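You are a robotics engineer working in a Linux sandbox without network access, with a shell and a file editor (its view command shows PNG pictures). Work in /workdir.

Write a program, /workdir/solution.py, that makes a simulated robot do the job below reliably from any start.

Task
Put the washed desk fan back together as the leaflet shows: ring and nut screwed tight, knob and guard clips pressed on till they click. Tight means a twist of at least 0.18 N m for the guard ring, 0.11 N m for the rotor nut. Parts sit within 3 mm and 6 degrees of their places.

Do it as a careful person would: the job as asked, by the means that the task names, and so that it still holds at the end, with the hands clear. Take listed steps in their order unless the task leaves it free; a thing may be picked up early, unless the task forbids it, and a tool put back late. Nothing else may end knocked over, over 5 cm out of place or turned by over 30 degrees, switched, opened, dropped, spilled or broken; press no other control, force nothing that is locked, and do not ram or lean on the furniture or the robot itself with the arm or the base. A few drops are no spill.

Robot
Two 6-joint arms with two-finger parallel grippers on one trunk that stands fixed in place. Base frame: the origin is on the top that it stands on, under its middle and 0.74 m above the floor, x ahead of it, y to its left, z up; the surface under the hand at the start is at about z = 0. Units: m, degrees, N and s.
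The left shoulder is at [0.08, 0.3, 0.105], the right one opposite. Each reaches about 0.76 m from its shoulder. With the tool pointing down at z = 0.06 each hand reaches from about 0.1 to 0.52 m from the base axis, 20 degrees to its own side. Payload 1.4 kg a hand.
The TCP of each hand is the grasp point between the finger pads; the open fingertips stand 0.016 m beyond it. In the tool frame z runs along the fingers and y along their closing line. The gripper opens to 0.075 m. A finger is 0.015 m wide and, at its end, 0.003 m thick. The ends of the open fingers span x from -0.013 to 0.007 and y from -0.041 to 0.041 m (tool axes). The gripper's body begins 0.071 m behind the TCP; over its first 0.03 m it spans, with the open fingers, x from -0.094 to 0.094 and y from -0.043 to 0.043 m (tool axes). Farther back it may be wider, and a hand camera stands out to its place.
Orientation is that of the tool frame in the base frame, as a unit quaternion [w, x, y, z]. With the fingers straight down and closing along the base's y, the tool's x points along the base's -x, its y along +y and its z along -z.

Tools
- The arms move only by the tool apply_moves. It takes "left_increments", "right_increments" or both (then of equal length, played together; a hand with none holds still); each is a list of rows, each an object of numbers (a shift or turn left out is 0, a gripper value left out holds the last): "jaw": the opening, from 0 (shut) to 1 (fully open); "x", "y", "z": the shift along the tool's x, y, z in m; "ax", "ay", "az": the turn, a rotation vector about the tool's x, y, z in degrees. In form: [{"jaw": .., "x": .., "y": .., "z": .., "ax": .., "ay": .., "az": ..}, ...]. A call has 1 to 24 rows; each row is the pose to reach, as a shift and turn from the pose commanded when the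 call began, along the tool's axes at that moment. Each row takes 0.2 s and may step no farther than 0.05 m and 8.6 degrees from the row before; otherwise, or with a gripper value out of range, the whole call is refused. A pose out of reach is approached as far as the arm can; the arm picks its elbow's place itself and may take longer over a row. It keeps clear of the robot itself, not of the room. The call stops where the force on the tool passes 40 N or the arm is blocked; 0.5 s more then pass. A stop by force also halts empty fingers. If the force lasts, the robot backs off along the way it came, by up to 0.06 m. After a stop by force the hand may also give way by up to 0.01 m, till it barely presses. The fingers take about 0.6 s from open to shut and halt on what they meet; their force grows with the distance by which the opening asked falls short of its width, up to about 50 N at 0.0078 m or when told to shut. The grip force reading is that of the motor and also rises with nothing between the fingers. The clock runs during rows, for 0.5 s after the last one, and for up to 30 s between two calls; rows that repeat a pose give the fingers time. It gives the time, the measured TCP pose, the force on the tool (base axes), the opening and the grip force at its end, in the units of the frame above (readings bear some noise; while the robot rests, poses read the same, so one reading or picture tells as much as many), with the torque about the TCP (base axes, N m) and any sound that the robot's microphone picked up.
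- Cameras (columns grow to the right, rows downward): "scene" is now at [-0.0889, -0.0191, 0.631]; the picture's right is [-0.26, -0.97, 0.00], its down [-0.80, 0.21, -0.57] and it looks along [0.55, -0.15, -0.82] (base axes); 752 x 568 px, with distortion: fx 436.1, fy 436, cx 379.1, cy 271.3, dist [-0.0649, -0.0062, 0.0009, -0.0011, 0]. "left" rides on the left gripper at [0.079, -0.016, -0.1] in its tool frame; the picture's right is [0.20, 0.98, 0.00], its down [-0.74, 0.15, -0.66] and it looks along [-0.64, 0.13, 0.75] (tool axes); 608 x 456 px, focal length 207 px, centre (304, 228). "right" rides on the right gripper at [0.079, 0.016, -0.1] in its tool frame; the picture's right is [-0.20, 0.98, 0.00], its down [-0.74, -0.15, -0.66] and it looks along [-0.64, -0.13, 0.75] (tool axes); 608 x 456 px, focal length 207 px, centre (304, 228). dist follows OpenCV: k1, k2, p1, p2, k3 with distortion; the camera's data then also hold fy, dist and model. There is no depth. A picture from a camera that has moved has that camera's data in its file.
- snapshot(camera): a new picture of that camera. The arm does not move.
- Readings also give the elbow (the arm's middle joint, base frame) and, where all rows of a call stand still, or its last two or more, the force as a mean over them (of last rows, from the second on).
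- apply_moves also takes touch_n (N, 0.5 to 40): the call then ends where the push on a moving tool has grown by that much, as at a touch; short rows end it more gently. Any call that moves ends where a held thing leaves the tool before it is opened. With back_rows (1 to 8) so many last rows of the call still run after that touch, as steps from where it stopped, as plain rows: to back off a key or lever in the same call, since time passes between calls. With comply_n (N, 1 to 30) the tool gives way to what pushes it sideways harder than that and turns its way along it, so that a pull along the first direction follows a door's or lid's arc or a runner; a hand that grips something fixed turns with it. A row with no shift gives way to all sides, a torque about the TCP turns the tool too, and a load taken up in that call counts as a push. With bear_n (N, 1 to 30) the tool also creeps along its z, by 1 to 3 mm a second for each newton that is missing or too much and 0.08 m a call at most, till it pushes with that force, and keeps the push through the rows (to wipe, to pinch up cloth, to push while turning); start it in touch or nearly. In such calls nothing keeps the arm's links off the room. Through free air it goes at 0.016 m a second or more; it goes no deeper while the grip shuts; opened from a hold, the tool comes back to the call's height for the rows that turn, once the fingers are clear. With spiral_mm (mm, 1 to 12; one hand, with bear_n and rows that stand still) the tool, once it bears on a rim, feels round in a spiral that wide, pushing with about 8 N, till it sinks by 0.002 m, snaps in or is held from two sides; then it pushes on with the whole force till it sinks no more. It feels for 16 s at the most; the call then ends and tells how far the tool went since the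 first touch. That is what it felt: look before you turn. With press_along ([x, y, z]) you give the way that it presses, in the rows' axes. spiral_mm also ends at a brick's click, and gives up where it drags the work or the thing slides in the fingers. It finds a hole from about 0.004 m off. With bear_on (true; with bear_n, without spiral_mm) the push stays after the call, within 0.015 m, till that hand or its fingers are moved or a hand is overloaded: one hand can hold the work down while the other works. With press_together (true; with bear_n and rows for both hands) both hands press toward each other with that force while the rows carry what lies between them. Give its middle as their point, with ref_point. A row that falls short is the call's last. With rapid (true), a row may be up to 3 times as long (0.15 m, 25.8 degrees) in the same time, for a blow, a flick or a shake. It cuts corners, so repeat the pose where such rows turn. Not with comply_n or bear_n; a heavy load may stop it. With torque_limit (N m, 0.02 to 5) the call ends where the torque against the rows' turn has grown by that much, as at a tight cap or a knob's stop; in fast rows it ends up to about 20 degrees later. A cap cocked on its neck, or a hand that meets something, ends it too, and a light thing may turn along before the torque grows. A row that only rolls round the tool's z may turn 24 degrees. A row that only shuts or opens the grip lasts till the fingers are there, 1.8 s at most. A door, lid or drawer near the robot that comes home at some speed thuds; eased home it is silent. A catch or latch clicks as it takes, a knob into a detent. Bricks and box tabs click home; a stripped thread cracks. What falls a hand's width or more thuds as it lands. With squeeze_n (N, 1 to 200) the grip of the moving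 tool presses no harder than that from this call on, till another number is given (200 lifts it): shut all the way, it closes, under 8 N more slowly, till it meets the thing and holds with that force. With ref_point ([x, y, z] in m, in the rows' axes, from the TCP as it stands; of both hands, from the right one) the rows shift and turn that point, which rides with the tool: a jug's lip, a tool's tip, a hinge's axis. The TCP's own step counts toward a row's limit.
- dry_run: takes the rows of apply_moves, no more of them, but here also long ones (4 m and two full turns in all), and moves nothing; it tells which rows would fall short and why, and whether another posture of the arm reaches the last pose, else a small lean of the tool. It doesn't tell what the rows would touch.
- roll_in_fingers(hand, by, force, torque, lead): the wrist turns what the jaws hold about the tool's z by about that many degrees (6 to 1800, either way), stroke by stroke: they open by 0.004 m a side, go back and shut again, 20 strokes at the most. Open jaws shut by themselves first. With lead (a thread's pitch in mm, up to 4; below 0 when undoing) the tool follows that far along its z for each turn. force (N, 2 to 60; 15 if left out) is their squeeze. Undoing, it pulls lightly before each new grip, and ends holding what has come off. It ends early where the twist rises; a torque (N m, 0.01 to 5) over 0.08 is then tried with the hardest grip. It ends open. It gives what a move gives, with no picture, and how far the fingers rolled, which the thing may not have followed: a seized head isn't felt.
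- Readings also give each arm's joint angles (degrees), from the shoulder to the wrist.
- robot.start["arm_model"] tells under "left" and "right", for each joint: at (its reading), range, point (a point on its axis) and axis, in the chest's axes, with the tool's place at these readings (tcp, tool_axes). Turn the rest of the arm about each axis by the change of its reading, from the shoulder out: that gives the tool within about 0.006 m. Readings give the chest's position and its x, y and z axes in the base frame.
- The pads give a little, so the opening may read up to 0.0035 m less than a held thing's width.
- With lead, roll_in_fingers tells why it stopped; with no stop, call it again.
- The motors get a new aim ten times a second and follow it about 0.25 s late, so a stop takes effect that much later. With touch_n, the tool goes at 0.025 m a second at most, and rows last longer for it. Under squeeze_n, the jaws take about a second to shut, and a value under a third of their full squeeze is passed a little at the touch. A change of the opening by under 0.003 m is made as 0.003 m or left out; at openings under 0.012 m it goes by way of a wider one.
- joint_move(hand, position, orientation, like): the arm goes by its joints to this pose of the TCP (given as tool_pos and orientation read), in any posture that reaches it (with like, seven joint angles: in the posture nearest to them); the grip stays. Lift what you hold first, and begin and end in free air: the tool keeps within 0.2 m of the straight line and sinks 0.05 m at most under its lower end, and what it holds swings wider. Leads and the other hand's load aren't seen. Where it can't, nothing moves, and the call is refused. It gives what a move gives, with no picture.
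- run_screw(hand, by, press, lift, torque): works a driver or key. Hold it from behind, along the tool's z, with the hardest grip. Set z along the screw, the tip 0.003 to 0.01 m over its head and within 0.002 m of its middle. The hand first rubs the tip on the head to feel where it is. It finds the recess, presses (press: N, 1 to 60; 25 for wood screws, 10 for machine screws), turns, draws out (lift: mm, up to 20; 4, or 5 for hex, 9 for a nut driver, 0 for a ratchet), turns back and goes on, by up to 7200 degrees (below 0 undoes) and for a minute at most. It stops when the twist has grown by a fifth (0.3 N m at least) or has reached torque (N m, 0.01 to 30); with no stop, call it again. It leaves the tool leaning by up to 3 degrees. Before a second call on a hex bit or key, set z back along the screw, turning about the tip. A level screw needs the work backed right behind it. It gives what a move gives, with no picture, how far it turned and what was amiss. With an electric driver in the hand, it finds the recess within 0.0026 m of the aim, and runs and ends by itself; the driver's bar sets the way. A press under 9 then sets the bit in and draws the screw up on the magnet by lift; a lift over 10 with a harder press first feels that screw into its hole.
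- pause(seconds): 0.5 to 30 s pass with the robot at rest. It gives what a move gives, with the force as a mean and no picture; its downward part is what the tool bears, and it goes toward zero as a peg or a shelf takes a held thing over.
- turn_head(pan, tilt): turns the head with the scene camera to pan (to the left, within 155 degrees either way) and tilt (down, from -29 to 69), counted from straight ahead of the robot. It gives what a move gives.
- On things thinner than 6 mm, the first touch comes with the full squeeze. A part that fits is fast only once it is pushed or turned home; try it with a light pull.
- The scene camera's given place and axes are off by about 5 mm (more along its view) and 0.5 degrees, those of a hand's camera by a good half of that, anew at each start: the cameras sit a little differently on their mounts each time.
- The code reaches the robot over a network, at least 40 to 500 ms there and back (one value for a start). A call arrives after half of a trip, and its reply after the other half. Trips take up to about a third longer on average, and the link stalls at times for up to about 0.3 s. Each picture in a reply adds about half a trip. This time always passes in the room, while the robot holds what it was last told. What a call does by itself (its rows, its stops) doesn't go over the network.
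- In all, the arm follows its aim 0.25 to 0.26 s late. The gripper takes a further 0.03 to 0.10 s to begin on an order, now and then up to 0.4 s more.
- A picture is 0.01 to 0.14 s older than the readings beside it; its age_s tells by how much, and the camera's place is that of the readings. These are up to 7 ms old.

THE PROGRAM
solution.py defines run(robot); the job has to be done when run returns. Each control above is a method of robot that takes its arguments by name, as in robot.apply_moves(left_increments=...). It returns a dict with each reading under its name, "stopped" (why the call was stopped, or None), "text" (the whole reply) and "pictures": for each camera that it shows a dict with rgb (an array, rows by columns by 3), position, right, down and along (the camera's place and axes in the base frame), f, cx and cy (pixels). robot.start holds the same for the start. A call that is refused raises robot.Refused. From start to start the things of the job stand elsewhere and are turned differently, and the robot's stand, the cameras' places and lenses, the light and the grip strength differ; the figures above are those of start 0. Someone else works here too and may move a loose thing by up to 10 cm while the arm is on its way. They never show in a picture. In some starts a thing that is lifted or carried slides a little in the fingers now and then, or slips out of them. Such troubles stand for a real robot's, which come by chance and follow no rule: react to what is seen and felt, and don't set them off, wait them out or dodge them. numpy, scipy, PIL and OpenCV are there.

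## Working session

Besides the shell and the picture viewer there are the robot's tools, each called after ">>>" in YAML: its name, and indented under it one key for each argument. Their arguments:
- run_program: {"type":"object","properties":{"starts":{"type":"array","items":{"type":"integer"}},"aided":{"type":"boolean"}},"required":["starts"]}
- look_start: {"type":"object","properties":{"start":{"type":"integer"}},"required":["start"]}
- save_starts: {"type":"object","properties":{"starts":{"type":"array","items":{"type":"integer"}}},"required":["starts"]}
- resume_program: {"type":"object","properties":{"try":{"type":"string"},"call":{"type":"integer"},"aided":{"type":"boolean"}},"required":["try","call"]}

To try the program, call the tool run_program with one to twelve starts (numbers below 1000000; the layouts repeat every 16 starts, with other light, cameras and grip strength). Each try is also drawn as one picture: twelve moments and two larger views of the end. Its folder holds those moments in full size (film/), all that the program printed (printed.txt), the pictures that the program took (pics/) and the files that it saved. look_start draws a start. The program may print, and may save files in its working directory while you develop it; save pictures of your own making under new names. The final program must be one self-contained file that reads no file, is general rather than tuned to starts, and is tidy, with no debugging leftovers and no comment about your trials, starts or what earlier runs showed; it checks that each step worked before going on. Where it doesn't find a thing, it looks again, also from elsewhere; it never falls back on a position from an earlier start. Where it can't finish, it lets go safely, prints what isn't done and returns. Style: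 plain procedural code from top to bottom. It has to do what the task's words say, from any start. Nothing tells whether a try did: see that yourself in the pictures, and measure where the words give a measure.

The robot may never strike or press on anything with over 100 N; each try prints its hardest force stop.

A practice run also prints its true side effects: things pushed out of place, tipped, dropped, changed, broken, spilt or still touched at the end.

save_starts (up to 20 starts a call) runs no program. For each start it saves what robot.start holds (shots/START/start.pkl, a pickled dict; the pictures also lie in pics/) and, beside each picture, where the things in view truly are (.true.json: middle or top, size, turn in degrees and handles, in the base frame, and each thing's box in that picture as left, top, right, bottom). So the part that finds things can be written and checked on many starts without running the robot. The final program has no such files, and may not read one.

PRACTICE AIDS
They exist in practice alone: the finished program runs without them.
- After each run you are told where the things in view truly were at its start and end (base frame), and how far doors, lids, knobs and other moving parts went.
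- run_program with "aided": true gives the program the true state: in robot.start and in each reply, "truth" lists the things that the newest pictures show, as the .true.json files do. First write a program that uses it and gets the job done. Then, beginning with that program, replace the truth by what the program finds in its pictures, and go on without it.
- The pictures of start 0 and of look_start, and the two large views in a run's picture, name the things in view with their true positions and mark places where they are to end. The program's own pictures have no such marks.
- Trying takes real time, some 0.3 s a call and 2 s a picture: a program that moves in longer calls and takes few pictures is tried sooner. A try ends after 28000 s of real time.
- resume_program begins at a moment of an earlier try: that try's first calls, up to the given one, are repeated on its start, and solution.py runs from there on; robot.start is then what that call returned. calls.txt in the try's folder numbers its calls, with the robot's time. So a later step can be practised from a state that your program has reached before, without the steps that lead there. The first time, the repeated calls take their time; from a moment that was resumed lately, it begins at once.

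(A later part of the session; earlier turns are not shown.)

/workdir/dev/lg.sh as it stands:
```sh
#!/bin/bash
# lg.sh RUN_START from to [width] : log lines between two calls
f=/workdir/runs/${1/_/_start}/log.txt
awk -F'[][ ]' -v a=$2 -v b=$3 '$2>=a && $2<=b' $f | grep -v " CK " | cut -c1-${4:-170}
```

```bash
cd /workdir && dev/lg.sh 049_187 620 780 230; cat dev/hooks.py
```

```text
[623 1178]   rim at 29
[623 1178] examine left clip (231.3 274.8 6.5 | 0.8 -1.3 0.0) f0.72 T(237 274 5 | tilt 0 yaw 167) d376
[623 1178] choose left clip merit 0.74 tilt 44 aside -64 8 pinch [ 0.   -0.   12.48]
[630 1196] take left clip f0.95 gap 13.2 grip err [ 0.84  0.   -0.79] d377
[632 1198]   load clip f0.76 dgrip [-0.6 -0.2  0.1  0.  -1.7 -0. ] d378
[635 1213] watch right True dist 233
[635 1213] line_up (-72.0 71.7 167.0 | -0.0 0.0 20.2)
[637 1213]   load clip f0.74 dgrip [-0.5 -0.1  0.9  0.   0.4 -0. ] rel (-71.0 72.5 180.5 | 1.1 0.3 19.8) w0.95 fan f0.70 l0.74 ERR 0.3 -0.8 -0.0 tilt 2 d383
[644 1221]   load clip f0.79 dgrip [ 0.4  0.  -0.4  0.   0.5 -0. ] rel (-72.8 72.9 172.1 | 0.8 0.6 19.9) w0.75 fan f0.67 l0.69 ERR -0.4 -1.2 -0.4 tilt 1 d388
[645 1224]   dip 9.9 True [0.0, 1.4, 0.0]
[647 1224]   load clip f0.85 dgrip [-0.4 -0.   0.5 -0.   0.   0. ] rel (-71.5 70.4 161.4 | 2.2 1.2 19.9) w0.74 fan f0.69 l0.75 ERR -0.4 -1.0 -0.1 tilt 3 d393
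[648 1227]   press 3 6 True [-0.7, 1.1, 4.8] z 178.7
[649 1228]   press 6 9 True [-1.2, 1.6, 8.3] z 177.9
[650 1230]   press 9 12 True [-1.1, 1.0, 12.1] z 177.3
[651 1231]   press 12 15 True [-0.4, 1.6, 13.8] z 175.6
[652 1231]   >> apply_moves None heard: snap
[652 1232]   press 15 18 True [-1.9, 2.3, 15.8] z 172.0
[653 1234]   press 18 0 True [0.1, 0.6, 2.3] z 178.1
[656 1239] ===== mount clip
[664 1260]   rim at 10
[664 1260] examine right clip (211.8 -501.1 2.4 | -2.8 -0.7 -12.6) f0.74 T(214 -502 0 | tilt 0 yaw -4) d403
[664 1260] choose right clip merit 0.64 tilt 37 aside 52 -15 pinch [-2.46 -0.43 12.42]
[672 1277] take right clip f0.82 gap 12.9 grip err [ 0.51 -0.    0.41] d404
[674 1279]   load clip f0.89 dgrip [ 0.3  0.1  0.2 -0.   0.2  0. ] d405
[677 1293] watch left True dist 220
[677 1293] line_up (-71.6 -72.1 167.0 | -0.0 0.0 40.2)
[679 1293]   load clip f0.82 dgrip [-0.3 -0.   0.5 -0.   0.2  0. ] rel (-72.2 -71.9 181.7 | -0.2 -0.1 40.5) w0.92 fan f0.65 l0.65 ERR -0.0 -1.4 0.2 tilt 3 d410
[686 1301]   load clip f0.75 dgrip [ 0.  -0.1 -0.  -0.   0.1  0. ] rel (-72.7 -73.5 172.4 | -0.2 0.5 40.9) w0.78 fan f0.64 l0.62 ERR 0.5 -1.9 -0.1 tilt 3 d415
[687 1305]   dip 10.8 True [-2.4, -1.2, 2.7]
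[689 1305]   load clip f0.82 dgrip [ 0.   0.   0.  -0.1 -0.1  0. ] rel (-71.8 -71.5 165.7 | -2.3 1.1 40.9) w0.66 fan f0.65 l0.62 ERR -0.3 -1.8 0.2 tilt 4 d420
[690 1308]   press 3 8 True [-1.1, -0.2, 2.7] z 181.7
[691 1309]   press 8 13 True [-0.8, -2.0, 13.2] z 179.5
[693 1309]   load clip f0.78 dgrip [-0.3  0.   0.3 -0.  -0.3  0. ] rel (-71.2 -72.9 157.7 | -3.2 1.0 40.5) w0.62 fan f0.63 l0.65 ERR 0.1 -1.2 0.2 tilt 3 d430
[694 1312]   press 3 6 True [-1.7, -1.5, 6.0] z 179.9
[695 1314]   press 6 9 True [0.0, -1.1, 7.3] z 179.3
[696 1315]   press 9 12 True [-1.5, -1.8, 11.5] z 179.0
[697 1316]   press 12 15 True [-2.0, -1.2, 15.8] z 178.7
[698 1317]   press 15 18 True [-1.1, -2.9, 15.6] z 178.7
[699 1319]   press 18 21 True [-0.4, -3.5, 20.1] z 177.5
[700 1320]   press 21 24 True [-1.7, -3.5, 21.9] z 176.1
[701 1321]   press 24 27 True [-2.2, -3.7, 26.3] z 175.8
[702 1322]   press 27 30 True [-3.0, -4.7, 28.7] z 175.8
[703 1324]   press 30 33 True [-3.5, -6.3, 30.5] z 175.5
[704 1325]   press 33 36 True [-3.1, -5.6, 34.7] z 175.3
[705 1326]   press 0 0 True [-0.4, -2.8, 4.4] z 180.1
[705 1326] TROUBLE the clip does not click
[727 1368] fan (249.5 -72.8 0.3 | 0.0 0.3 -8.1) f0.80 l0.77 d434
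[727 1368] found body 0.77 (250 -73) clip 0.89 (383 156) clip 0.80 (317 -555) back 0.56 {'left': np.float64(0.49), 'right': np.float64(0.75)}
[747 1403] found body 0.77 (250 -73) clip 0.94 (383 156) clip 0.88 (317 -555) back 0.56 {'left': np.float64(0.49), 'right': np.float64(0.75)}
[750 1412] no travel left None
[752 1416] fan (250.0 -73.1 0.7 | 0.0 0.2 -8.1) f0.75 l0.65 d438
[752 1416] stray True clip (-71.6 -72.3 158.5 | -4.1 -0.1 36.4) f0.69 l0.35 d440
[753 1423] choose left clip merit 0.02 tilt 40 aside -57 -53 pinch [-0.   -0.   12.38]
[753 1423] choose right clip merit 0.77 tilt 41 aside -19 -25 pinch [-0.   -0.   12.48]
[759 1435] take right clip f0.70 gap 12.9 grip err [-0.42  0.   -0.5 ] d441
[760 1436]   press 3 6 True [-0.5, -0.7, 6.4] z 177.7
[761 1438]   press 6 9 True [-1.2, -1.7, 7.8] z 176.7
[762 1439]   press 9 12 True [-1.4, -3.0, 11.3] z 176.4
[763 1440]   press 12 15 True [-2.3, -3.9, 12.7] z 176.3
[764 1441]   press 15 18 True [-1.9, -4.6, 15.9] z 176.1
[765 1443]   press 18 21 True [-0.8, -5.0, 19.4] z 175.3
[766 1444]   press 21 24 True [-1.5, -4.7, 20.6] z 173.7
[767 1445]   press 24 27 True [-1.5, -4.9, 25.4] z 173.4
[768 1446]   press 27 30 True [-1.6, -6.2, 25.8] z 173.2
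[769 1448]   press 30 33 True [-1.7, -6.2, 31.4] z 172.9
[770 1449]   press 33 36 True [-4.1, -5.6, 33.1] z 172.9
[771 1451]   press 0 0 True [-0.8, -2.3, 2.1] z 177.0
[771 1451] TROUBLE the clip does not click
def true_rel(item, rel):
    T = TRUTH.get('now', []); B = [t for t in T if t['name'] == 'desk fan body']; P = [t for t in T if NAMES.get(t['name']) == item['kind']]
    if not B or not P: return ''
    p = min(P, key=lambda t: norm(np.array(t['centre']) - middle_of(item))); b = true_pose(B[0])
    e = apply(rel, UP * height_of(item) / 2) - apply(inv(b), p['centre'])
    return 'ERR %.1f %.1f %.1f tilt %s' % (*e * 1e3, p.get('tilt'))
def _shot(v, name): v['i'] = ncall(); SHOTS[ncall()] = slim(v)
hook('look', after=_shot)
hook('fit', after=lambda vs, views, things, others=(), **k: DRAWN.append(([slim(v) for v in vs], [slim_thing(t) for t in things], [slim_thing(t) for t in others])))
hook('need', before=lambda c, t: c or log('TROUBLE', t))
hook('attempt', before=lambda step, *a: (log('=====', step.__name__, *a), checkpoint(str(a))))
hook('calibrate', after=lambda n, v: log('calibrate', n.astype(int)))
hook('level_stand', after=lambda r, v: log('stand', ps(STAND['pose'])))
hook('find_parts', after=lambda r, *a: log('found', ' '.join('%s %.2f (%.0f %.0f)' % (t['kind'], t.get('merit', 0), *t['pose'][:2, 3] * 1e3) for t in WORLD), 'back %.2f' % FLOOR['back'], {h: round(v, 2) for h, v in FLOOR['side'].items()}))
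_ex = lambda hand, item: log('examine', hand, item['kind'], ps(item['pose']), 'f%.2f' % item['fits'], truly(item['kind'], item['pose']), dn())
hook('examine', after=_ex, fail=lambda item: _ex('-', item))
hook('fit_fan', after=lambda r, *a: _M[0] and part('body')['fits'] or log('fan', ps(part('body')['pose']), 'f%.2f l%.2f' % (part('body')['fits'], part('body')['lugs']), dn()))
hook('work_spot', after=lambda r, f: log('spot', ps(r)))
def _ch(r, hand, item, goals, lift, force=0):
    if r[1] is None: return log('choose', hand, item['kind'], 'none')
    T, G = item['pose'] @ r[1], r[2] @ r[1]
    log('choose', hand, item['kind'], 'merit %.2f tilt %.0f aside %.0f %.0f' % (r[0], math.acos(-T[2, 2]) / DEG, wrap(heading_of(T) - bearing(hand, T[:3, 3])) / DEG, wrap(heading_of(G) - bearing(hand, G[:3, 3])) / DEG), 'pinch', apply(r[1], PINCH) * 1e3)
hook('choose', after=_ch)
hook('take', after=lambda r, hand, item, grip: log('take', hand, item['kind'], 'f%.2f gap %.1f' % (item['fits'], finger_gap(hand) * 1e3), 'grip err', gap(inv(grip), item['grip'])[:3] * 1e3, dn()),
     fail=lambda hand, item, grip: log('take failed f%.2f gap %.1f' % (item['fits'], finger_gap(hand) * 1e3), dn()))
_G = [None]
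def _sl(hand, rel=None):
    item = ARM[hand]['load']; g = gap(_G[0], item['grip']); fan = part('body')
    log('  load', item['kind'], 'f%.2f' % item['fits'], 'dgrip', np.round(np.r_[g[:3] * 1e3, g[3:] / DEG], 1), *(['rel', ps(rel), 'w%.2f fan f%.2f l%.2f' % (item['last'], fan['fits'], fan['lugs']), true_rel(item, rel)] if rel is not None else []), dn())
_M = [False]
def _bm(hand, *a): _M[0] = True; _G[0] = ARM[hand]['load']['grip'].copy()
def _am(r, hand, *a): _M[0] = False; _sl(hand, r)
hook('measure', before=_bm, after=_am, fail=lambda hand, *a: _am(None, hand))
hook('see_load', before=lambda hand, *a: _M[0] or _G.__setitem__(0, ARM[hand]['load']['grip'].copy()), after=lambda r, hand, v: _M[0] or _sl(hand), fail=lambda hand, v: _M[0] or _sl(hand))
hook('watch', after=lambda r, hand, s: log('watch', hand, r, 'dist %.0f' % (1e3 * norm(apply(tool_now(hand), ARM[hand]['camera'][:3, 3]) - s.mean(0)))))
hook('travel', after=lambda r, hand, q: r or log('no travel', hand, None if q is None else ps(true_tool(hand, q))))
hook('line_up', before=lambda hand, eyes, place, across: log('line_up', ps(place)))
hook('dip', after=lambda r, hand, p, d: log('  dip %.1f' % (d * 1e3), r, NOW['reply'][hand + '_ft_force']))
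hook('press', after=lambda r, hand, p, a, b: log('  press', a, b, r, NOW['reply'][hand + '_ft_force'], 'z %.1f' % (tool_now(hand)[2, 3] * 1e3)))
def _in(r, views, item):
    t = DRAWN[-1][1][0]
    log('inspect', r, item['kind'], ps(inv(part('body')['pose']) @ t['pose']), 'f%.2f l%.2f' % (t['fits'], t.get('lugs', 0)), truly(item['kind'], t['pose']), truly('body', t['pose']), dn())
hook('sits', after=_in)
hook('find_stray', after=lambda r, item: log('stray', bool(r), item['kind'], ps(inv(part('body')['pose']) @ item['pose']), 'f%.2f l%.2f' % (item['fits'], item['lugs']), dn()))
hook('widest_stroke', after=lambda r, hand, item: log('stroke', hand, np.degrees(r[1:])))
hook('twist', after=lambda r, hand: _TW.append('%.0f:%.2f' % (heading_of(tool_now(hand)) / DEG, r)))
_TW = []
def _sj(r, hand, opening):
    if _TW: log('  twists', ' '.join(dict.fromkeys(_TW)), 'turned', [round(t['turned'] / DEG) for t in FITTED if 'turned' in t]); _TW.clear()
hook('set_jaw', after=_sj)
hook('turn_over', before=lambda hand, item: log('turn_over', hand, ps(item['pose'])))
hook('hand_across', before=lambda hand, item, *a: log('hand_across', hand, ps(item['pose'])))
hook('put_down', before=lambda hand, tools: log('put_down', hand, len(tools), ps(tools[0] @ ARM[hand]['load']['grip'])))
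hook('map_rims', after=lambda r, v, item: len(FLOOR['rims']) and log('  rim at %.0f' % (1e3 * np.linalg.norm(FLOOR['rims'][:, :2] - item['pose'][:2, 3], axis=1).min())))
```

```bash
cd /workdir && ls runs/049_start187 | head -30; sed -n 685,706p runs/049_start187/calls.txt | cut -c1-220; cat dev/devlib.py
```

```text
calls.txt
ck_1229.pkl
ck_134.pkl
ck_226.pkl
ck_286.pkl
ck_353.pkl
ck_401.pkl
ck_440.pkl
ck_56.pkl
ck_573.pkl
ck_616.pkl
ck_656.pkl
ck_84.pkl
film
film.png
log.txt
pics
printed.txt
shots.pkl
solution.py
685 1301.3 s snapshot
686 1301.5 s snapshot
687 1305.0 s apply_moves
688 1305.1 s snapshot
689 1305.3 s snapshot
690 1307.7 s apply_moves
691 1308.9 s apply_moves
692 1309.0 s snapshot
693 1309.2 s snapshot
694 1312.5 s apply_moves
695 1313.7 s apply_moves
696 1314.9 s apply_moves
697 1316.1 s apply_moves
698 1317.4 s apply_moves
699 1318.6 s apply_moves
700 1319.8 s apply_moves
701 1321.1 s apply_moves
702 1322.3 s apply_moves
703 1323.5 s apply_moves
704 1324.8 s apply_moves
705 1326.5 s apply_moves
706 1327.5 s apply_moves
# development glue: loads src/*.py into one namespace and logs what it does
import glob, pickle, time, os, sys, traceback
_SRC = os.environ.get('FAN_SRC', '/workdir/src')
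for _f in sorted(glob.glob(_SRC + '/*.py')):
    exec(compile(open(_f).read(), _f, 'exec'), globals())
np.set_printoptions(precision=2, suppress=True, linewidth=200)
CALLS = [0]; DRAWN = []; SHOTS = {}; TRUTH = {}; OUT = [None]; REPLIES = []
NAMES = {'desk fan body': 'body', 'rear guard': 'rear guard', 'fan rotor': 'rotor', 'front guard': 'front guard', 'speed knob': 'knob', 'guard ring': 'ring', 'rotor nut': 'nut', 'guard clip': 'clip'}
def ncall(): return CALLS[0]
def log(*a):
    if OUT[0]: print('[%d %.0f]' % (ncall(), NOW['reply']['clock'] if 'reply' in NOW else 0), *a, file=OUT[0], flush=True)
def ps(t): return '(%.1f %.1f %.1f | %.1f %.1f %.1f)' % (*t[:3, 3] * 1000, math.asin(np.clip(-t[1, 2], -1, 1)) / DEG, math.asin(np.clip(t[0, 2], -1, 1)) / DEG, yaw_of(t) / DEG) + (' INV' if t[2, 2] < -0.5 else '')
def true_pose(t):
    y = t['yaw'] * DEG; p = np.array(t['centre']); p[2] = t['foot_top_z'][0]
    if t['name'] == 'desk fan body': y -= math.pi / 2; p[:2] -= 0.034 * np.array([math.cos(y), math.sin(y)])
    return upright(p, y)
def truly(kind, near):
    T = [t for t in TRUTH.get('now', []) if NAMES.get(t['name']) == kind]
    if not T: return ''
    t = min(T, key=lambda t: norm(np.array(t['centre']) - near[:3, 3])); p = true_pose(t)
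    return 'T(%.0f %.0f %.0f | tilt %s yaw %.0f)' % (*p[:3, 3] * 1e3, t.get('tilt'), yaw_of(p) / DEG)
class Logged:
    def __init__(s, robot): s._r = robot; s.start = robot.start; s.Refused = robot.Refused
    def __getattr__(s, n):
        def f(**kw):
            try: r = getattr(s._r, n)(**kw)
            except s.Refused as e:
                CALLS[0] += 1; log('REFUSED', n, e); raise
            CALLS[0] += 1
            if 'truth' in r and r.get('pictures'): TRUTH['now'] = r['truth']
            REPLIES.append((CALLS[0], n, {k: v for k, v in r.items() if k not in ('pictures', 'truth', 'text')}))
            odd = [l for l in r['text'].split('\n') if any(k in l.lower() for k in ('heard', 'stopped', 'reach', 'leant', 'left the', 'blocked', 'slid', 'slip'))]
            if odd or r['stopped']: log('  >>', n, r['stopped'], '|'.join(odd)[:300])
            return r
        return f
def hook(name, before=None, after=None, fail=None):
    f = globals()[name]
    def g(*a, **k):
        if before: before(*a, **k)
        try: r = f(*a, **k)
        except RuntimeError:
            if fail: fail(*a, **k)
            raise
        if after: after(r, *a, **k)
        return r
    globals()[name] = g
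def slim(v): return {k: x for k, x in v.items() if isinstance(k, str) and k not in ('smooth', 'marks', 'looks', 'matches', 'maps', 'rgb')}
def slim_thing(t): return {k: t[k] for k in ('kind', 'shape', 'pose', 'fits', 'lugs') if k in t}
def checkpoint(name):
    pickle.dump((ARM, STAND, WORLD, FITTED, FLOOR, {k: v for k, v in NOW.items() if k not in ('robot', 'reply')}, ncall()), open('ck_%d.pkl' % ncall(), 'wb'))
    log('CK', name, 'cpu %.0f' % time.process_time())
def load_state(path):
    a, s, w, fi, fl, n, c = pickle.load(open(path, 'rb'))
    [x.setdefault('barred', []) for x in a.values()]
    ARM.update(a); STAND.update(s); WORLD[:] = w; FITTED[:] = fi; FLOOR.update(fl); NOW.update(n); CALLS[0] = c
    for t in WORLD + FITTED: t['shape'] = SHAPES[t['kind']]
    if part('body') is not None: part('body')['shape'] = fan_shape()
def restore(robot, run, c):
    load_state(glob.glob(f'/workdir/runs/{run}*/ck_{c}.pkl')[0])
    NOW['robot'] = robot; NOW['reply'] = robot.start; NOW.setdefault('stray', None)
def save():
    pickle.dump((ARM, STAND, SHOTS, DRAWN, REPLIES), open('shots.pkl', 'wb'))
def dn(): return 'd%d' % (len(DRAWN) - 1)
def instrument():
    exec(open('/workdir/dev/hooks.py').read(), globals())
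def dev(robot, body=None):
    OUT[0] = open('log.txt', 'w'); instrument()
    try: (body or _run)(Logged(robot))
    except BaseException:
        log(traceback.format_exc()); print(traceback.format_exc()[-700:])
    finally: save()
_run = run
def rest_of(robot, run, c, first):
    restore(robot, run, c)
    for t in WORLD: t.setdefault('lugs', 1.)
    steps = list(STEPS)[first:]
    while steps and attempt(*steps[0]): steps.pop(0)
    attempt(empty_hands); print('left', len(steps))
```

```bash
cd /workdir && for r in 049_start174 049_start180 048_start164 048_start168 048_start171; do echo "== $r"; n=$(grep -n "TROUBLE the clip does not click" runs/$r/log.txt | head -1 | cut -d: -f1); sed -n "$((n-20)),$((n+18))p" runs/$r/log.txt | grep -v "found body\| CK \|no travel\|choose" | cut -c1-190 | sed 's/dgrip \[[^]]*\]//; s/w0.* ERR/ERR/'; done
```

```text
== 049_start174
[693 1264] take left clip f0.53 gap 13.0 grip err [-0.72  0.    0.04] d348
[695 1266]   load clip f0.76  d349
[698 1280] watch right True dist 277
[698 1280] line_up (72.4 -71.3 167.0 | -0.0 0.0 -159.5)
[700 1280]   load clip f0.86  rel (76.5 -66.7 180.2 | 0.2 0.0 -159.0) ERR 0.6 1.5 -0.3 tilt 1 d354
[707 1288]   load clip f0.80  rel (75.1 -72.3 173.7 | -0.5 -0.0 -158.3) ERR 0.9 1.1 0.2 tilt 1 d359
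[708 1291]   dip 12.1 True [-0.1, -0.1, 1.2]
[710 1291]   load clip f0.81  rel (72.3 -71.8 159.6 | -2.0 -5.8 -158.6) ERR 0.4 1.0 0.0 tilt 7 d369
[711 1295]   press 3 6 True [-0.1, 0.1, 5.7] z 181.8
[712 1296]   press 6 9 True [0.1, 1.7, 7.6] z 180.0
[713 1297]   press 9 12 True [0.2, 0.8, 10.9] z 179.6
[714 1298]   press 12 15 True [-1.8, 0.7, 14.2] z 178.9
[715 1299]   press 15 18 True [-2.0, 1.5, 17.4] z 178.7
[716 1300]   press 18 21 True [-2.9, 3.1, 19.5] z 178.4
[717 1302]   press 21 24 True [-1.9, 3.8, 22.5] z 177.0
[718 1303]   press 24 27 True [-3.9, 4.4, 24.1] z 176.3
[719 1304]   press 27 30 True [-4.6, 4.1, 27.1] z 176.0
[720 1305]   press 30 33 True [-5.2, 6.3, 30.9] z 175.9
[721 1306]   press 33 36 True [-5.5, 5.4, 31.7] z 175.5
[722 1308]   press 0 0 True [-1.8, -0.2, 2.1] z 180.9
[722 1308] TROUBLE the clip does not click
[744 1348] fan (264.8 130.1 0.2 | -0.0 -0.0 174.8) f0.78 l0.74 d373
[769 1394] fan (263.9 131.6 2.7 | 0.2 0.4 174.8) f0.74 l0.55 d377
[769 1394] stray True clip (71.9 -72.5 158.6 | -3.3 -0.5 -165.4) f0.93 l0.35 d379
[777 1413] take left clip f0.77 gap 12.9 grip err [ 0.52  0.   -0.37] d380
[778 1414]   press 3 6 True [0.7, 1.9, 5.1] z 181.3
[779 1416]   press 6 9 True [-1.0, 2.5, 5.5] z 181.1
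[780 1417]   press 9 12 True [-0.4, 3.7, 11.1] z 180.8
[781 1418]   press 12 15 True [-1.8, 3.9, 13.6] z 180.6
[782 1419]   press 15 18 True [-2.0, 4.1, 17.3] z 180.3
[783 1420]   press 18 21 True [-3.5, 2.3, 18.4] z 179.9
[784 1422]   press 21 24 True [-2.7, 4.6, 20.3] z 178.2
[785 1422]   >> apply_moves None heard: snap
[785 1423]   press 24 27 True [-4.0, 2.9, 23.1] z 177.0
== 049_start180
[628 1248] take left clip f0.85 gap 13.3 grip err [-0.44  0.    0.51] d381
[630 1250]   load clip f0.88  d382
[633 1264] watch right True dist 276
[633 1264] line_up (-71.8 71.9 167.0 | -0.0 0.0 30.0)
[635 1264]   load clip f0.76  rel (-70.0 72.4 181.9 | -0.1 -0.5 29.6) ERR 0.5 1.3 0.4 tilt 1 d392
[642 1274]   load clip f0.87  rel (-75.8 72.8 174.3 | -0.2 -1.1 29.0) ERR -0.3 1.1 -0.2 tilt 1 d397
[643 1278]   dip 12.5 True [-1.9, 0.1, -1.6]
[645 1278]   load clip f0.77  rel (-71.0 72.7 159.0 | 1.7 6.0 29.1) ERR 0.4 1.3 -0.5 tilt 7 d407
[646 1281]   press 3 6 True [-0.1, 0.5, 5.9] z 180.0
[647 1283]   press 6 9 True [-1.0, -1.3, 8.5] z 179.0
[648 1284]   press 9 12 True [-2.2, 0.1, 10.1] z 178.4
[649 1285]   press 12 15 True [0.1, 1.0, 13.1] z 177.4
[650 1286]   press 15 18 True [-2.8, 2.8, 15.5] z 176.8
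[651 1288]   press 18 21 True [-3.3, 1.7, 19.5] z 176.6
[652 1289]   press 21 24 True [-3.3, 1.7, 20.6] z 174.7
[653 1290]   press 24 27 True [-3.6, 2.3, 24.5] z 174.3
[654 1291]   press 27 30 True [-3.6, 1.9, 27.6] z 174.0
[655 1292]   press 30 33 True [-3.5, 3.0, 30.2] z 173.5
[656 1294]   press 33 36 True [-5.5, 4.5, 32.2] z 173.0
[657 1295]   press 0 0 True [0.6, 1.2, 3.7] z 179.2
[657 1295] TROUBLE the clip does not click
[679 1337] fan (253.9 140.1 -0.4 | 0.0 -0.1 -4.2) f0.78 l0.75 d411
[704 1386] fan (254.2 140.6 1.3 | -0.0 0.0 -4.2) f0.75 l0.46 d415
[704 1386] stray True clip (-70.7 72.7 158.7 | 2.2 -0.5 38.2) f0.88 l0.35 d417
[714 1408] take left clip f0.87 gap 13.2 grip err [-0.46  0.    0.77] d418
[715 1409]   press 3 6 True [0.3, 0.1, 6.5] z 180.1
[716 1411]   press 6 9 True [-1.8, 0.6, 8.9] z 179.6
[717 1412]   press 9 12 True [0.4, 2.8, 13.1] z 179.4
[718 1413]   press 12 15 True [-0.8, 2.1, 13.0] z 178.8
[719 1414]   press 15 18 True [-3.7, 0.0, 15.9] z 178.2
[720 1416]   press 18 21 True [-2.7, 0.9, 20.2] z 175.9
[721 1416]   >> apply_moves None heard: snap
[721 1417]   press 21 24 True [-3.0, 2.6, 23.2] z 174.5
[722 1418]   press 24 0 True [-0.8, -1.1, 5.0] z 179.3
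== 048_start164
[584 1135] take left clip f0.89 gap 13.5 grip err [-0.99  0.    0.06] d321
[586 1137]   load clip f0.93  d322
[589 1151] watch right True dist 275
[589 1151] line_up (-72.4 71.3 167.0 | -0.0 0.0 20.4)
[591 1151]   load clip f0.72  rel (-69.3 69.1 180.6 | 0.2 -0.4 20.6) ERR -0.9 -0.2 -0.9 tilt 1 d332
[597 1159]   load clip f0.74  rel (-77.4 72.5 174.6 | 0.3 -1.3 20.9) ERR -1.8 -0.3 0.1 tilt 1 d337
[598 1163]   dip 13.1 True [-2.1, -1.1, -1.2]
[600 1163]   load clip f0.75  rel (-73.1 72.0 158.5 | 4.7 11.2 20.6) ERR -2.0 0.1 -0.2 tilt 8 d347
[601 1166]   press 3 6 True [-0.9, -1.2, 4.3] z 179.7
[602 1167]   press 6 9 True [-0.5, 0.8, 6.9] z 178.5
[603 1168]   press 9 12 True [-2.0, -1.0, 9.7] z 178.0
[604 1170]   press 12 15 True [-2.5, 1.1, 11.9] z 177.7
[605 1171]   press 15 18 True [-2.1, 1.2, 15.4] z 177.4
[606 1172]   press 18 21 True [-3.5, 0.1, 17.6] z 177.0
[607 1173]   press 21 24 True [-2.4, 2.3, 19.1] z 175.9
[608 1174]   press 24 27 True [-4.0, 2.1, 23.8] z 174.7
[609 1176]   press 27 30 True [-5.7, 2.1, 27.2] z 174.3
[610 1177]   press 30 33 True [-4.8, 3.1, 28.6] z 173.9
[611 1178]   press 33 36 True [-5.7, 2.3, 33.7] z 173.8
[612 1180]   press 0 0 True [0.4, 2.4, 4.9] z 179.8
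[612 1180] TROUBLE the clip does not click
[634 1221] fan (253.3 154.1 -0.2 | 0.1 -0.0 -5.3) f0.78 l0.71 d351
[659 1267] fan (254.1 154.2 1.2 | -0.1 0.0 -5.3) f0.73 l0.35 d355
[659 1267] stray True clip (-72.4 70.6 159.4 | 2.8 -0.8 16.3) f0.95 l0.35 d357
[668 1288] take left clip f0.92 gap 13.5 grip err [ 0.18 -0.    0.3 ] d358
[669 1289]   press 3 6 True [-0.3, -0.9, 4.8] z 179.5
[670 1290]   press 6 9 True [-1.2, -0.6, 7.1] z 178.8
[671 1292]   press 9 12 True [-1.1, 2.0, 11.5] z 178.5
[672 1292]   >> apply_moves None heard: snap
[672 1293]   press 12 15 True [-0.5, 2.0, 15.4] z 177.1
[673 1294]   press 15 0 True [2.2, 3.6, 3.8] z 179.7
[676 1299] ===== mount clip
[682 1311]   rim at 20
== 048_start168
[643 1335]   rim at 11
[643 1335] examine right clip (224.0 -594.4 0.5 | 2.3 1.3 1.2) f0.91 T(225 -594 0 | tilt 0 yaw 138) d375
[650 1350] take right clip f0.81 gap 13.4 grip err [-0.24  0.    0.38] d376
[652 1352]   load clip f0.84  d377
[655 1366] watch left True dist 248
[655 1366] line_up (-69.8 -72.2 167.0 | -0.0 0.0 -39.0)
[657 1366]   load clip f0.91  rel (-73.4 -73.8 176.7 | 0.2 0.6 -40.3) ERR 1.7 -2.0 -0.8 tilt 1 d382
[663 1372]   load clip f0.81  rel (-68.6 -71.0 172.8 | 1.0 -0.8 -39.0) ERR 2.6 -1.8 -0.7 tilt 1 d387
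[664 1376]   dip 12.1 True [-3.0, -2.5, -2.1]
[666 1376]   load clip f0.67  rel (-69.6 -72.1 163.7 | 1.8 -1.0 -38.7) ERR 3.5 -1.7 0.2 tilt 1 d397
[667 1379]   press 3 6 True [2.4, 2.2, 7.4] z 181.9
[668 1380]   press 6 9 True [2.8, 3.0, 10.2] z 180.5
[669 1381]   press 9 12 True [3.7, 3.0, 14.0] z 179.6
[670 1383]   press 12 15 True [2.2, 1.9, 16.1] z 178.5
[671 1384]   press 15 18 True [-0.3, -1.5, 12.9] z 177.6
[672 1384]   >> apply_moves None right hand out of reach, approached as far as the arm can: row 2 (row 2: joint 4 at its end (1 is at the shoulder); short by 0.003 m and 2.0 degrees)
[674 1386]   >> apply_moves None right hand out of reach, approached as far as the arm can: row 3 (row 3: joint 4 at its end (1 is at the shoulder); short by 0.004 m and 2.0 degrees)
[675 1388]   press 18 21 False [-5.2, -5.9, -4.6] z 181.5
[676 1390]   press 0 0 True [-3.0, -3.0, -2.8] z 182.7
[676 1390] TROUBLE the clip does not click
[699 1433] fan (274.1 -36.1 1.1 | 0.1 0.1 171.1) f0.80 l0.74 d401
[726 1486] fan (274.5 -36.7 1.3 | -0.1 0.3 171.0) f0.73 l0.60 d405
[726 1486] stray True clip (-70.8 -72.5 158.4 | 0.3 0.8 -36.1) f0.83 l0.35 d407
[736 1510] take right clip f0.89 gap 13.2 grip err [-0.76  0.   -0.41] d408
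[737 1511]   press 3 6 True [2.9, 2.0, 7.8] z 177.9
[738 1512]   press 6 9 True [2.1, 3.7, 11.1] z 177.3
[739 1514]   press 9 12 True [2.2, 2.2, 12.4] z 176.3
[740 1515]   press 12 15 True [1.8, 2.0, 14.1] z 175.6
[741 1516]   press 15 18 True [3.1, 1.9, 16.3] z 174.2
[742 1518]   press 18 21 True [0.4, -0.5, 16.7] z 172.1
[743 1518]   >> apply_moves None heard: snap
[743 1519]   press 21 24 True [4.6, 3.5, 23.0] z 170.6
[744 1520]   press 24 0 True [-1.1, -2.9, 0.1] z 178.0
[747 1525] ===== mount clip
== 048_start171
[708 1447]   load clip f1.00  d455
[711 1461] watch left True dist 295
[711 1461] line_up (70.7 -71.2 167.0 | -0.0 0.0 -0.2)
[713 1461]   load clip f0.90  rel (70.7 -69.2 183.1 | 0.2 -1.2 0.2) ERR -0.3 1.0 0.6 tilt 1 d460
[720 1470]   load clip f0.92  rel (69.6 -73.4 170.8 | -1.1 -0.1 -1.1) ERR -0.9 -0.1 -0.7 tilt 2 d465
[726 1476]   load clip f0.90  rel (69.6 -71.9 172.1 | 1.1 -1.2 -1.7) ERR -0.4 -0.9 -1.4 tilt 1 d474
[727 1481]   dip 10.8 True [-1.6, -1.6, 0.6]
[729 1481]   load clip f0.50  rel (70.9 -70.9 163.6 | 0.4 0.4 -1.6) ERR -0.9 -0.6 -1.9 tilt 2 d484
[730 1484]   press 3 6 True [2.4, 1.2, 7.6] z 186.6
[731 1486]   press 6 9 True [1.5, 0.1, 8.1] z 186.3
[732 1487]   press 9 12 True [0.0, -2.4, 9.4] z 186.0
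[733 1488]   press 12 15 True [1.9, -3.6, 14.2] z 185.8
[734 1490]   press 15 18 True [2.9, -1.6, 17.5] z 185.4
[735 1491]   press 18 21 True [4.0, -2.8, 18.9] z 185.1
[736 1492]   press 21 24 True [2.7, -2.9, 20.8] z 183.4
[737 1493]   press 24 27 True [2.7, -3.9, 21.1] z 176.2
[738 1495]   press 27 30 True [4.3, -2.3, 27.9] z 175.1
[739 1496]   press 30 33 True [3.8, -2.8, 31.9] z 174.7
[740 1497]   press 33 36 True [3.9, -3.6, 34.2] z 174.5
[741 1499]   press 0 0 True [0.0, -3.0, 1.3] z 181.4
[741 1499] TROUBLE the clip does not click
[762 1539] fan (249.7 -79.0 0.0 | 0.1 0.1 7.1) f0.80 l0.73 d488
[788 1587] fan (249.1 -79.1 0.5 | 0.1 0.4 7.3) f0.79 l0.52 d492
[788 1587] stray True clip (67.5 -69.5 159.7 | -3.0 -10.2 0.7) f0.55 l0.35 d494
[796 1606] take right clip f0.56 gap 12.9 grip err [-0.15  0.    0.3 ] d495
[797 1607]   press 3 6 True [1.7, -0.6, 6.6] z 179.6
[798 1609]   press 6 9 True [1.0, -0.7, 7.7] z 179.2
[799 1610]   press 9 12 True [3.0, -1.1, 13.7] z 179.0
[800 1611]   press 12 15 True [2.6, -1.2, 15.0] z 178.6
[801 1612]   press 15 18 True [0.7, -4.1, 16.0] z 178.2
[802 1614]   press 18 21 True [2.4, -2.9, 19.3] z 176.8
[803 1615]   press 21 24 True [3.6, -2.5, 21.2] z 173.4
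[804 1616]   press 24 27 True [2.9, -3.3, 24.9] z 172.9
[805 1618]   press 27 30 True [1.6, -3.4, 26.7] z 172.4
[806 1619]   press 30 33 True [3.9, -3.9, 31.4] z 172.2
```

```bash
cd /workdir && cat dev/stub.py && cat > solution.py <<'EOF'
import numpy as np
from scipy.spatial.transform import Rotation
def show(robot, tag, r):
    s = robot.snapshot(camera='right')
    for t in s.get('truth', []):
        if t['name'] in ('guard clip', 'front guard', 'desk fan body'):
            print(tag, {k: v for k, v in t.items() if k not in ('box', 'size')})
    print(tag, r.get('right_tool_pos'), r.get('right_ft_force'), r.get('right_finger_gap'), [l for l in r['text'].split('\n') if 'heard' in l])
def run(robot):
    r = robot.start
    show(robot, 'start', r)
    for k in range(5):
        w, x, y, z = r['right_orientation']
        d = Rotation.from_quat([x, y, z, w]).as_matrix().T @ [0, 0, 0.004]
        r = robot.apply_moves(right_increments=[dict(x=d[0] * f, y=d[1] * f, z=d[2] * f) for f in (0.5, 1, 1, 1)])
        show(robot, 'up%d' % k, r)
EOF
```

```text
import sys; sys.path.insert(0, '/workdir/dev')
import devlib
def run(robot): devlib.dev(robot)
```

>>> resume_program:
  try: "049_start187"
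  call: 705
  aided: true

```text
start 187: the program ran to its end; ended at 1335 s after 11 calls; force stops 0; side effects: df clip2 is still touched; picture: runs/050_start187/film.png
truly, at the start (base frame, m): desk fan body middle [0.394, -0.112, 0.084], turned 72.0 degrees; rear guard middle [0.383, 0.27, 0.036], turned -85.0 degrees; fan rotor middle [0.304, -0.379, 0.02], turned -55.0 degrees; front guard middle [0.447, -0.532, 0.029], turned -90.0 degrees; speed knob middle [0.509, 0.153, 0.013], turned -125.0 degrees; guard ring middle [0.483, 0.068, 0.011], turned -39.0 degrees; rotor nut middle [0.442, 0.137, 0.015], turned 177.0 degrees; guard clip middle [0.237, 0.274, 0.013], turned 167.0 degrees; guard clip middle [0.384, 0.156, 0.013], turned -125.0 degrees; guard clip middle [0.214, -0.502, 0.008], turned -4.0 degrees; guard clip middle [0.318, -0.553, 0.013], turned 32.0 degrees; left fan tray middle [0.374, 0.185, 0.006], turned -86.0 degrees; right fan tray middle [0.385, -0.465, 0.006], turned -90.0 degrees; daisy t-shirt middle [0.332, 0.487, 0.044], its own corners (two of the hem, then the upper outer ends) [[0.34, 0.393, 0.003], [0.314, 0.497, 0.002], [0.461, 0.406, 0.012], [0.273, 0.418, 0.001]], the middle of its top edge [0.364, 0.597, 0.005], 12% lying open; desk fan leaflet middle [0.647, -0.145, 0.133], turned -90.0 degrees
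truly, at the end (base frame, m): desk fan body middle [0.284, -0.081, 0.085], turned 83.0 degrees; rear guard middle [0.251, -0.075, 0.137], turned -97.0 degrees; fan rotor middle [0.251, -0.075, 0.142], turned -8.0 degrees; front guard middle [0.252, -0.074, 0.178], turned -7.0 degrees; speed knob middle [0.362, -0.091, 0.03], turned -159.0 degrees; guard ring middle [0.251, -0.076, 0.116], turned -88.0 degrees; rotor nut middle [0.251, -0.075, 0.167], turned 138.0 degrees; guard clip middle [0.19, 0.005, 0.165], turned 178.0 degrees; guard clip middle [0.384, 0.156, 0.013], turned -125.0 degrees; guard clip middle [0.172, -0.137, 0.168], turned 42.0 degrees; left fan tray middle [0.374, 0.185, 0.006], turned -86.0 degrees; right fan tray middle [0.385, -0.465, 0.006], turned -90.0 degrees
e': [0.287, -0.079, 0.084], 'yaw': 82.0, 'tilt': 0, 'foot_top_z': [0.0, 0.168]}
up1 {'name': 'front guard', 'centre': [0.254, -0.073, 0.177], 'yaw': -8.0, 'tilt': 0, 'foot_top_z': [0.153, 0.201]}
up1 {'name': 'guard clip', 'centre': [0.193, 0.007, 0.165], 'yaw': 177.0, 'tilt': 0, 'foot_top_z': [0.157, 0.172]}
up1 {'name': 'guard clip', 'centre': [0.384, 0.156, 0.013], 'yaw': -125.0, 'tilt': 0, 'foot_top_z': [0.005, 0.02]}
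up1 {'name': 'guard clip', 'centre': [0.173, -0.134, 0.165], 'yaw': 41.0, 'tilt': 2, 'foot_top_z': [0.157, 0.173]}
up1 [0.1721, -0.1452, 0.1794] [1.4, -0.9, -2.7] 0.0129 []
up2 {'name': 'desk fan body', 'centre': [0.287, -0.079, 0.084], 'yaw': 82.0, 'tilt': 0, 'foot_top_z': [0.0, 0.168]}
up2 {'name': 'front guard', 'centre': [0.254, -0.073, 0.177], 'yaw': -8.0, 'tilt': 0, 'foot_top_z': [0.153, 0.201]}
up2 {'name': 'guard clip', 'centre': [0.193, 0.007, 0.165], 'yaw': 177.0, 'tilt': 0, 'foot_top_z': [0.157, 0.172]}
up2 {'name': 'guard clip', 'centre': [0.384, 0.156, 0.013], 'yaw': -125.0, 'tilt': 0, 'foot_top_z': [0.005, 0.02]}
up2 {'name': 'guard clip', 'centre': [0.173, -0.134, 0.165], 'yaw': 41.0, 'tilt': 1, 'foot_top_z': [0.157, 0.173]}
up2 [0.172, -0.1454, 0.1796] [0.9, -0.1, -4.9] 0.0129 []
up3 {'name': 'desk fan body', 'centre': [0.287, -0.079, 0.084], 'yaw': 82.0, 'tilt': 0, 'foot_top_z': [0.0, 0.168]}
up3 {'name': 'front guard', 'centre': [0.254, -0.073, 0.177], 'yaw': -8.0, 'tilt': 0, 'foot_top_z': [0.153, 0.201]}
up3 {'name': 'guard clip', 'centre': [0.193, 0.007, 0.165], 'yaw': 177.0, 'tilt': 0, 'foot_top_z': [0.157, 0.172]}
up3 {'name': 'guard clip', 'centre': [0.384, 0.156, 0.013], 'yaw': -125.0, 'tilt': 0, 'foot_top_z': [0.005, 0.02]}
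up3 {'name': 'guard clip', 'centre': [0.173, -0.134, 0.165], 'yaw': 42.0, 'tilt': 1, 'foot_top_z': [0.157, 0.173]}
up3 [0.1722, -0.1456, 0.18] [1.2, 0.5, -6.4] 0.0129 []
up4 {'name': 'desk fan body', 'centre': [0.284, -0.081, 0.085], 'yaw': 83.0, 'tilt': 1, 'foot_top_z': [-0.001, 0.171]}
up4 {'name': 'front guard', 'centre': [0.252, -0.074, 0.178], 'yaw': -7.0, 'tilt': 1, 'foot_top_z': [0.152, 0.204]}
up4 {'name': 'guard clip', 'centre': [0.19, 0.005, 0.165], 'yaw': 178.0, 'tilt': 1, 'foot_top_z': [0.157, 0.172]}
up4 {'name': 'guard clip', 'centre': [0.384, 0.156, 0.013], 'yaw': -125.0, 'tilt': 0, 'foot_top_z': [0.005, 0.02]}
up4 {'name': 'guard clip', 'centre': [0.172, -0.137, 0.168], 'yaw': 42.0, 'tilt': 2, 'foot_top_z': [0.16, 0.175]}
up4 [0.1712, -0.1475, 0.1827] [1.1, 0.5, -8.4] 0.0129 []
```

```bash
cd /workdir && cp dev/stub.py solution.py; for r in runs/049_*; do echo "== $r"; grep -h "TROUBLE\|leant\|blocked\|REFUSED\|out of reach\|thud\|force" $r/log.txt | cut -c1-170 | head -8; done; grep -h "heard: snap" -A1 runs/04[5-9]*/log.txt | grep press | awk '{print $4"-"$5}' | sort | uniq -c
```

```text
== runs/049_start174
[131 230] TROUBLE the rear guard has been moved
[722 1308] TROUBLE the clip does not click
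== runs/049_start180
[334 591] TROUBLE the nut has been moved
[657 1295] TROUBLE the clip does not click
== runs/049_start183
== runs/049_start186
[770 1444] TROUBLE cannot make out the clip in the fingers
[839 1611] TROUBLE missed the clip
== runs/049_start187
[141 246] TROUBLE the rear guard is not where it was seen
[705 1326] TROUBLE the clip does not click
[771 1451] TROUBLE the clip does not click
[835 1568] TROUBLE the clip does not click
[902 1688] TROUBLE the clip does not click
[970 1810] TROUBLE the clip does not click
[1035 1928] TROUBLE the clip does not click
[1101 2048] TROUBLE the clip does not click
== runs/049_start192
     16 12-15
     39 15-18
     34 18-21
      8 21-24
      2 24-27
      2 27-30
      7 3-8
      2 8-13
      5 9-12
```

```bash
cd /workdir && n=$(grep -n "TROUBLE" runs/049_start186/log.txt | head -1 | cut -d: -f1); sed -n "$((n-14)),$((n+45))p" runs/049_start186/log.txt | grep -v " CK \|no travel" | cut -c1-190
```

```text
[722 1340]   press 18 21 True [-4.9, -3.5, 19.9] z 172.8
[723 1342]   press 21 0 True [-1.7, -0.1, 3.0] z 178.4
[726 1347] ===== mount clip
[734 1367]   rim at 14
[734 1367] examine right clip (230.5 -648.7 8.2 | 84.5 3.0 -88.6) f0.81 T(239 -654 -3 | tilt 87 yaw -174) d661
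[734 1367] turn_over right (230.5 -648.7 8.2 | 84.5 3.0 -88.6)
[741 1380] take right clip f0.80 gap 13.3 grip err [-0.27  0.   -0.19] d662
[743 1382]   load clip f0.82 dgrip [-0.1  0.3 -0.3 -0.   1.4  0. ] d663
[743 1382] put_down right 6 (163.6 60.1 7.6 | -65.8 -23.9 112.5)
[750 1403]   dip 4.0 True [-0.3, -1.7, 2.1]
[762 1430] examine left clip (164.5 58.4 8.2 | -65.6 -24.4 113.6) f0.68 T(165 68 -3 | tilt 87 yaw 27) d673
[762 1430] turn_over left (164.5 58.4 8.2 | -65.6 -24.4 113.6)
[768 1441] take left clip f0.48 gap 13.3 grip err [-0.14  1.78  0.61] d675
[770 1444] TROUBLE cannot make out the clip in the fingers
[770 1444]   load clip f0.17 dgrip [0. 0. 0. 0. 0. 0.] d682
[771 1447] put_down left 7 (164.7 58.6 8.1 | -65.7 -24.3 113.5)
[776 1460]   dip 4.0 True [-1.3, 0.5, 1.3]
[799 1496] fan (340.7 -121.4 0.1 | 0.1 0.0 -170.8) f0.75 l0.71 d686
[799 1496] found body 0.74 (341 -121) clip 0.88 (374 186) clip 0.84 (266 -660) back 0.55 {'left': np.float64(0.49), 'right': np.float64(0.8)}
[805 1511] examine left clip (379.2 188.3 13.5 | 15.4 -74.4 -166.5) f0.80 T(375 189 2 | tilt 90 yaw 105) d696
[805 1511] turn_over left (379.2 188.3 13.5 | 15.4 -74.4 -166.5)
[812 1524] take left clip f0.77 gap 13.3 grip err [-0.85 -0.    0.29] d697
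[814 1526]   load clip f0.72 dgrip [-0.1 -0.2 -0.   0.   0.7 -0. ] d698
[814 1526] put_down left 6 (332.2 185.3 7.3 | -21.6 -10.9 115.6)
[818 1537]   dip 4.0 True [-2.4, 1.3, 3.5]
[827 1553] examine left clip (332.9 185.8 6.0 | 2.0 -0.9 -10.7) f0.72 T(336 188 5 | tilt 0 yaw 79) d708
[827 1553] choose left clip merit 0.38 tilt 43 aside -18 -56 pinch [ 0.   -0.   12.48]
[828 1562] choose right clip merit 0.44 tilt 26 aside -1 12 pinch [-0.    0.   11.92]
[828 1562] hand_across left (332.9 185.8 6.0 | 2.0 -0.9 -10.7)
[828 1562] choose left clip merit 0.97 tilt 16 aside 2 1 pinch [-0.   -0.   11.42]
[828 1562] choose left clip merit 0.34 tilt 44 aside 1 -56 pinch [ 0.    0.   12.48]
[828 1562] choose right clip merit 0.46 tilt 24 aside -1 12 pinch [-0.   -0.   11.92]
[828 1562] choose left clip merit 0.93 tilt 12 aside 2 -21 pinch [ 0.    0.   11.12]
[828 1562] choose left clip merit 0.34 tilt 44 aside -1 -56 pinch [ 0.    0.   12.48]
[828 1562] choose right clip merit 0.46 tilt 24 aside 4 12 pinch [ 0.    0.   11.92]
[828 1562] choose left clip merit 0.85 tilt 40 aside 2 3 pinch [-0.   -0.   12.45]
[828 1562] choose left clip merit 0.34 tilt 44 aside 3 -56 pinch [ 0.    0.   12.48]
[828 1562] choose right clip merit 0.21 tilt 36 aside -100 12 pinch [-0.   -0.   12.38]
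[828 1562] choose left clip merit 0.98 tilt 16 aside 2 3 pinch [-0.   -0.   11.42]
[828 1562] choose left clip merit 0.34 tilt 44 aside -18 -56 pinch [-0.   -0.   12.48]
[828 1562] choose right clip merit 0.46 tilt 24 aside -1 12 pinch [ 0.   -0.   11.92]
[828 1562] choose left clip merit 0.99 tilt 16 aside 2 0 pinch [-0.   -0.   11.42]
[828 1562] choose left clip merit 0.34 tilt 44 aside -31 -56 pinch [ 0.   -0.   12.48]
[828 1562] choose right clip merit 0.46 tilt 24 aside -2 12 pinch [ 0.   -0.   11.92]
[828 1562] choose left clip merit 0.89 tilt 28 aside 2 -14 pinch [-0.   -0.   12.11]
[828 1562] choose left clip merit 0.37 tilt 44 aside -4 -56 pinch [-0.    0.   12.48]
[828 1562] choose right clip merit 0.46 tilt 24 aside -24 12 pinch [-0.    0.   11.92]
[828 1562] choose left clip merit 0.94 tilt 16 aside 2 14 pinch [-0.   -0.   11.42]
[828 1562] choose left clip merit 0.37 tilt 44 aside 4 -56 pinch [-0.   -0.   12.48]
[828 1562] choose right clip merit 0.46 tilt 24 aside -5 12 pinch [-0.    0.   11.92]
[828 1562] choose left clip merit 0.98 tilt 16 aside 2 3 pinch [-0.   -0.   11.42]
[828 1562] choose left clip merit 0.37 tilt 44 aside 4 -56 pinch [-0.   -0.   12.48]
[828 1562] choose right clip merit 0.46 tilt 24 aside -3 12 pinch [ 0.   -0.   11.92]
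[828 1562] choose left clip merit 0.98 tilt 16 aside 2 -2 pinch [-0.   -0.   11.42]
[828 1562] choose left clip merit 0.34 tilt 44 aside -2 -56 pinch [ 0.    0.   12.48]
[828 1562] choose right clip merit 0.46 tilt 24 aside -3 12 pinch [ 0.   -0.   11.92]
[828 1562] choose left clip merit 0.99 tilt 16 aside 2 5 pinch [-0.   -0.   11.42]
[828 1562] choose left clip merit 0.34 tilt 44 aside 36 -56 pinch [-0.   -0.   12.48]
[828 1562] choose right clip merit 0.46 tilt 24 aside -5 12 pinch [ 0.   -0.   11.92]
```

```bash
cd /workdir && dev/lg.sh 049_186 828 1300 170 | grep -v "choose\|no travel\|  press\|  load\|line_up" | head -60; cat runs/049_start186/printed.txt
```

```text
[828 1562] hand_across left (332.9 185.8 6.0 | 2.0 -0.9 -10.7)
[839 1611] TROUBLE missed the clip
[839 1611] take failed f0.79 gap 0.0 d709
[860 1648] fan (340.9 -121.6 0.0 | 0.1 -0.0 -170.8) f0.78 l0.74 d713
[860 1648] found body 0.74 (341 -122) clip 0.89 (329 186) clip 0.82 (269 -657) back 0.55 {'left': np.float64(0.49), 'right': np.float64(0.8)}
[866 1662] examine left clip (328.8 189.2 6.6 | 2.9 -2.2 -16.1) f0.69 T(332 191 5 | tilt 0 yaw 77) d723
[875 1689] take right clip f0.82 gap 13.3 grip err [ 0.3  -0.    0.33] d724
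[879 1700] watch left True dist 258
[895 1721]   dip 13.3 True [4.1, 2.4, 7.3]
[907 1734]   >> apply_moves None heard: snap
[911 1741] ===== mount clip
[919 1761]   rim at 18
[919 1761] examine right clip (268.2 -653.4 8.4 | 85.4 -2.8 -96.2) f0.82 T(276 -658 -3 | tilt 87 yaw -1) d785
[919 1761] turn_over right (268.2 -653.4 8.4 | 85.4 -2.8 -96.2)
[925 1772] take right clip f0.77 gap 13.3 grip err [-0.04 -0.   -0.02] d786
[927 1774] put_down right 6 (163.7 -3.4 7.0 | -69.1 -20.7 107.8)
[934 1794]   dip 4.0 True [-2.0, -1.5, 2.4]
[946 1820] examine left clip (164.6 -5.4 8.3 | -68.1 -21.9 108.9) f0.61 T(166 4 -3 | tilt 87 yaw -156) d797
[946 1820] turn_over left (164.6 -5.4 8.3 | -68.1 -21.9 108.9)
[952 1832] take left clip f0.51 gap 13.3 grip err [ 0.52 -0.   -0.65] d798
[954 1834] put_down left 6 (332.2 185.5 8.5 | -19.4 -9.8 114.0)
[958 1844]   dip 4.0 True [-0.4, 1.4, 1.9]
[967 1860] examine left clip (332.4 186.4 5.3 | 0.6 -0.4 -2.1) f0.69 T(335 189 5 | tilt 0 yaw -105) d815
[968 1867] hand_across left (332.4 186.4 5.3 | 0.6 -0.4 -2.1)
[979 1916] take right clip f0.85 gap 13.3 grip err [ 3.43 -0.    3.07] d816
[984 1932] watch left True dist 275
[994 1943]   dip 9.5 True [-0.1, 0.7, 0.8]
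[1002 1954]   >> apply_moves None heard: snap
[1006 1961] ===== empty_hands
Setback: cannot make out the clip in the fingers.
Setback: missed the clip.
The fan is put together.
```

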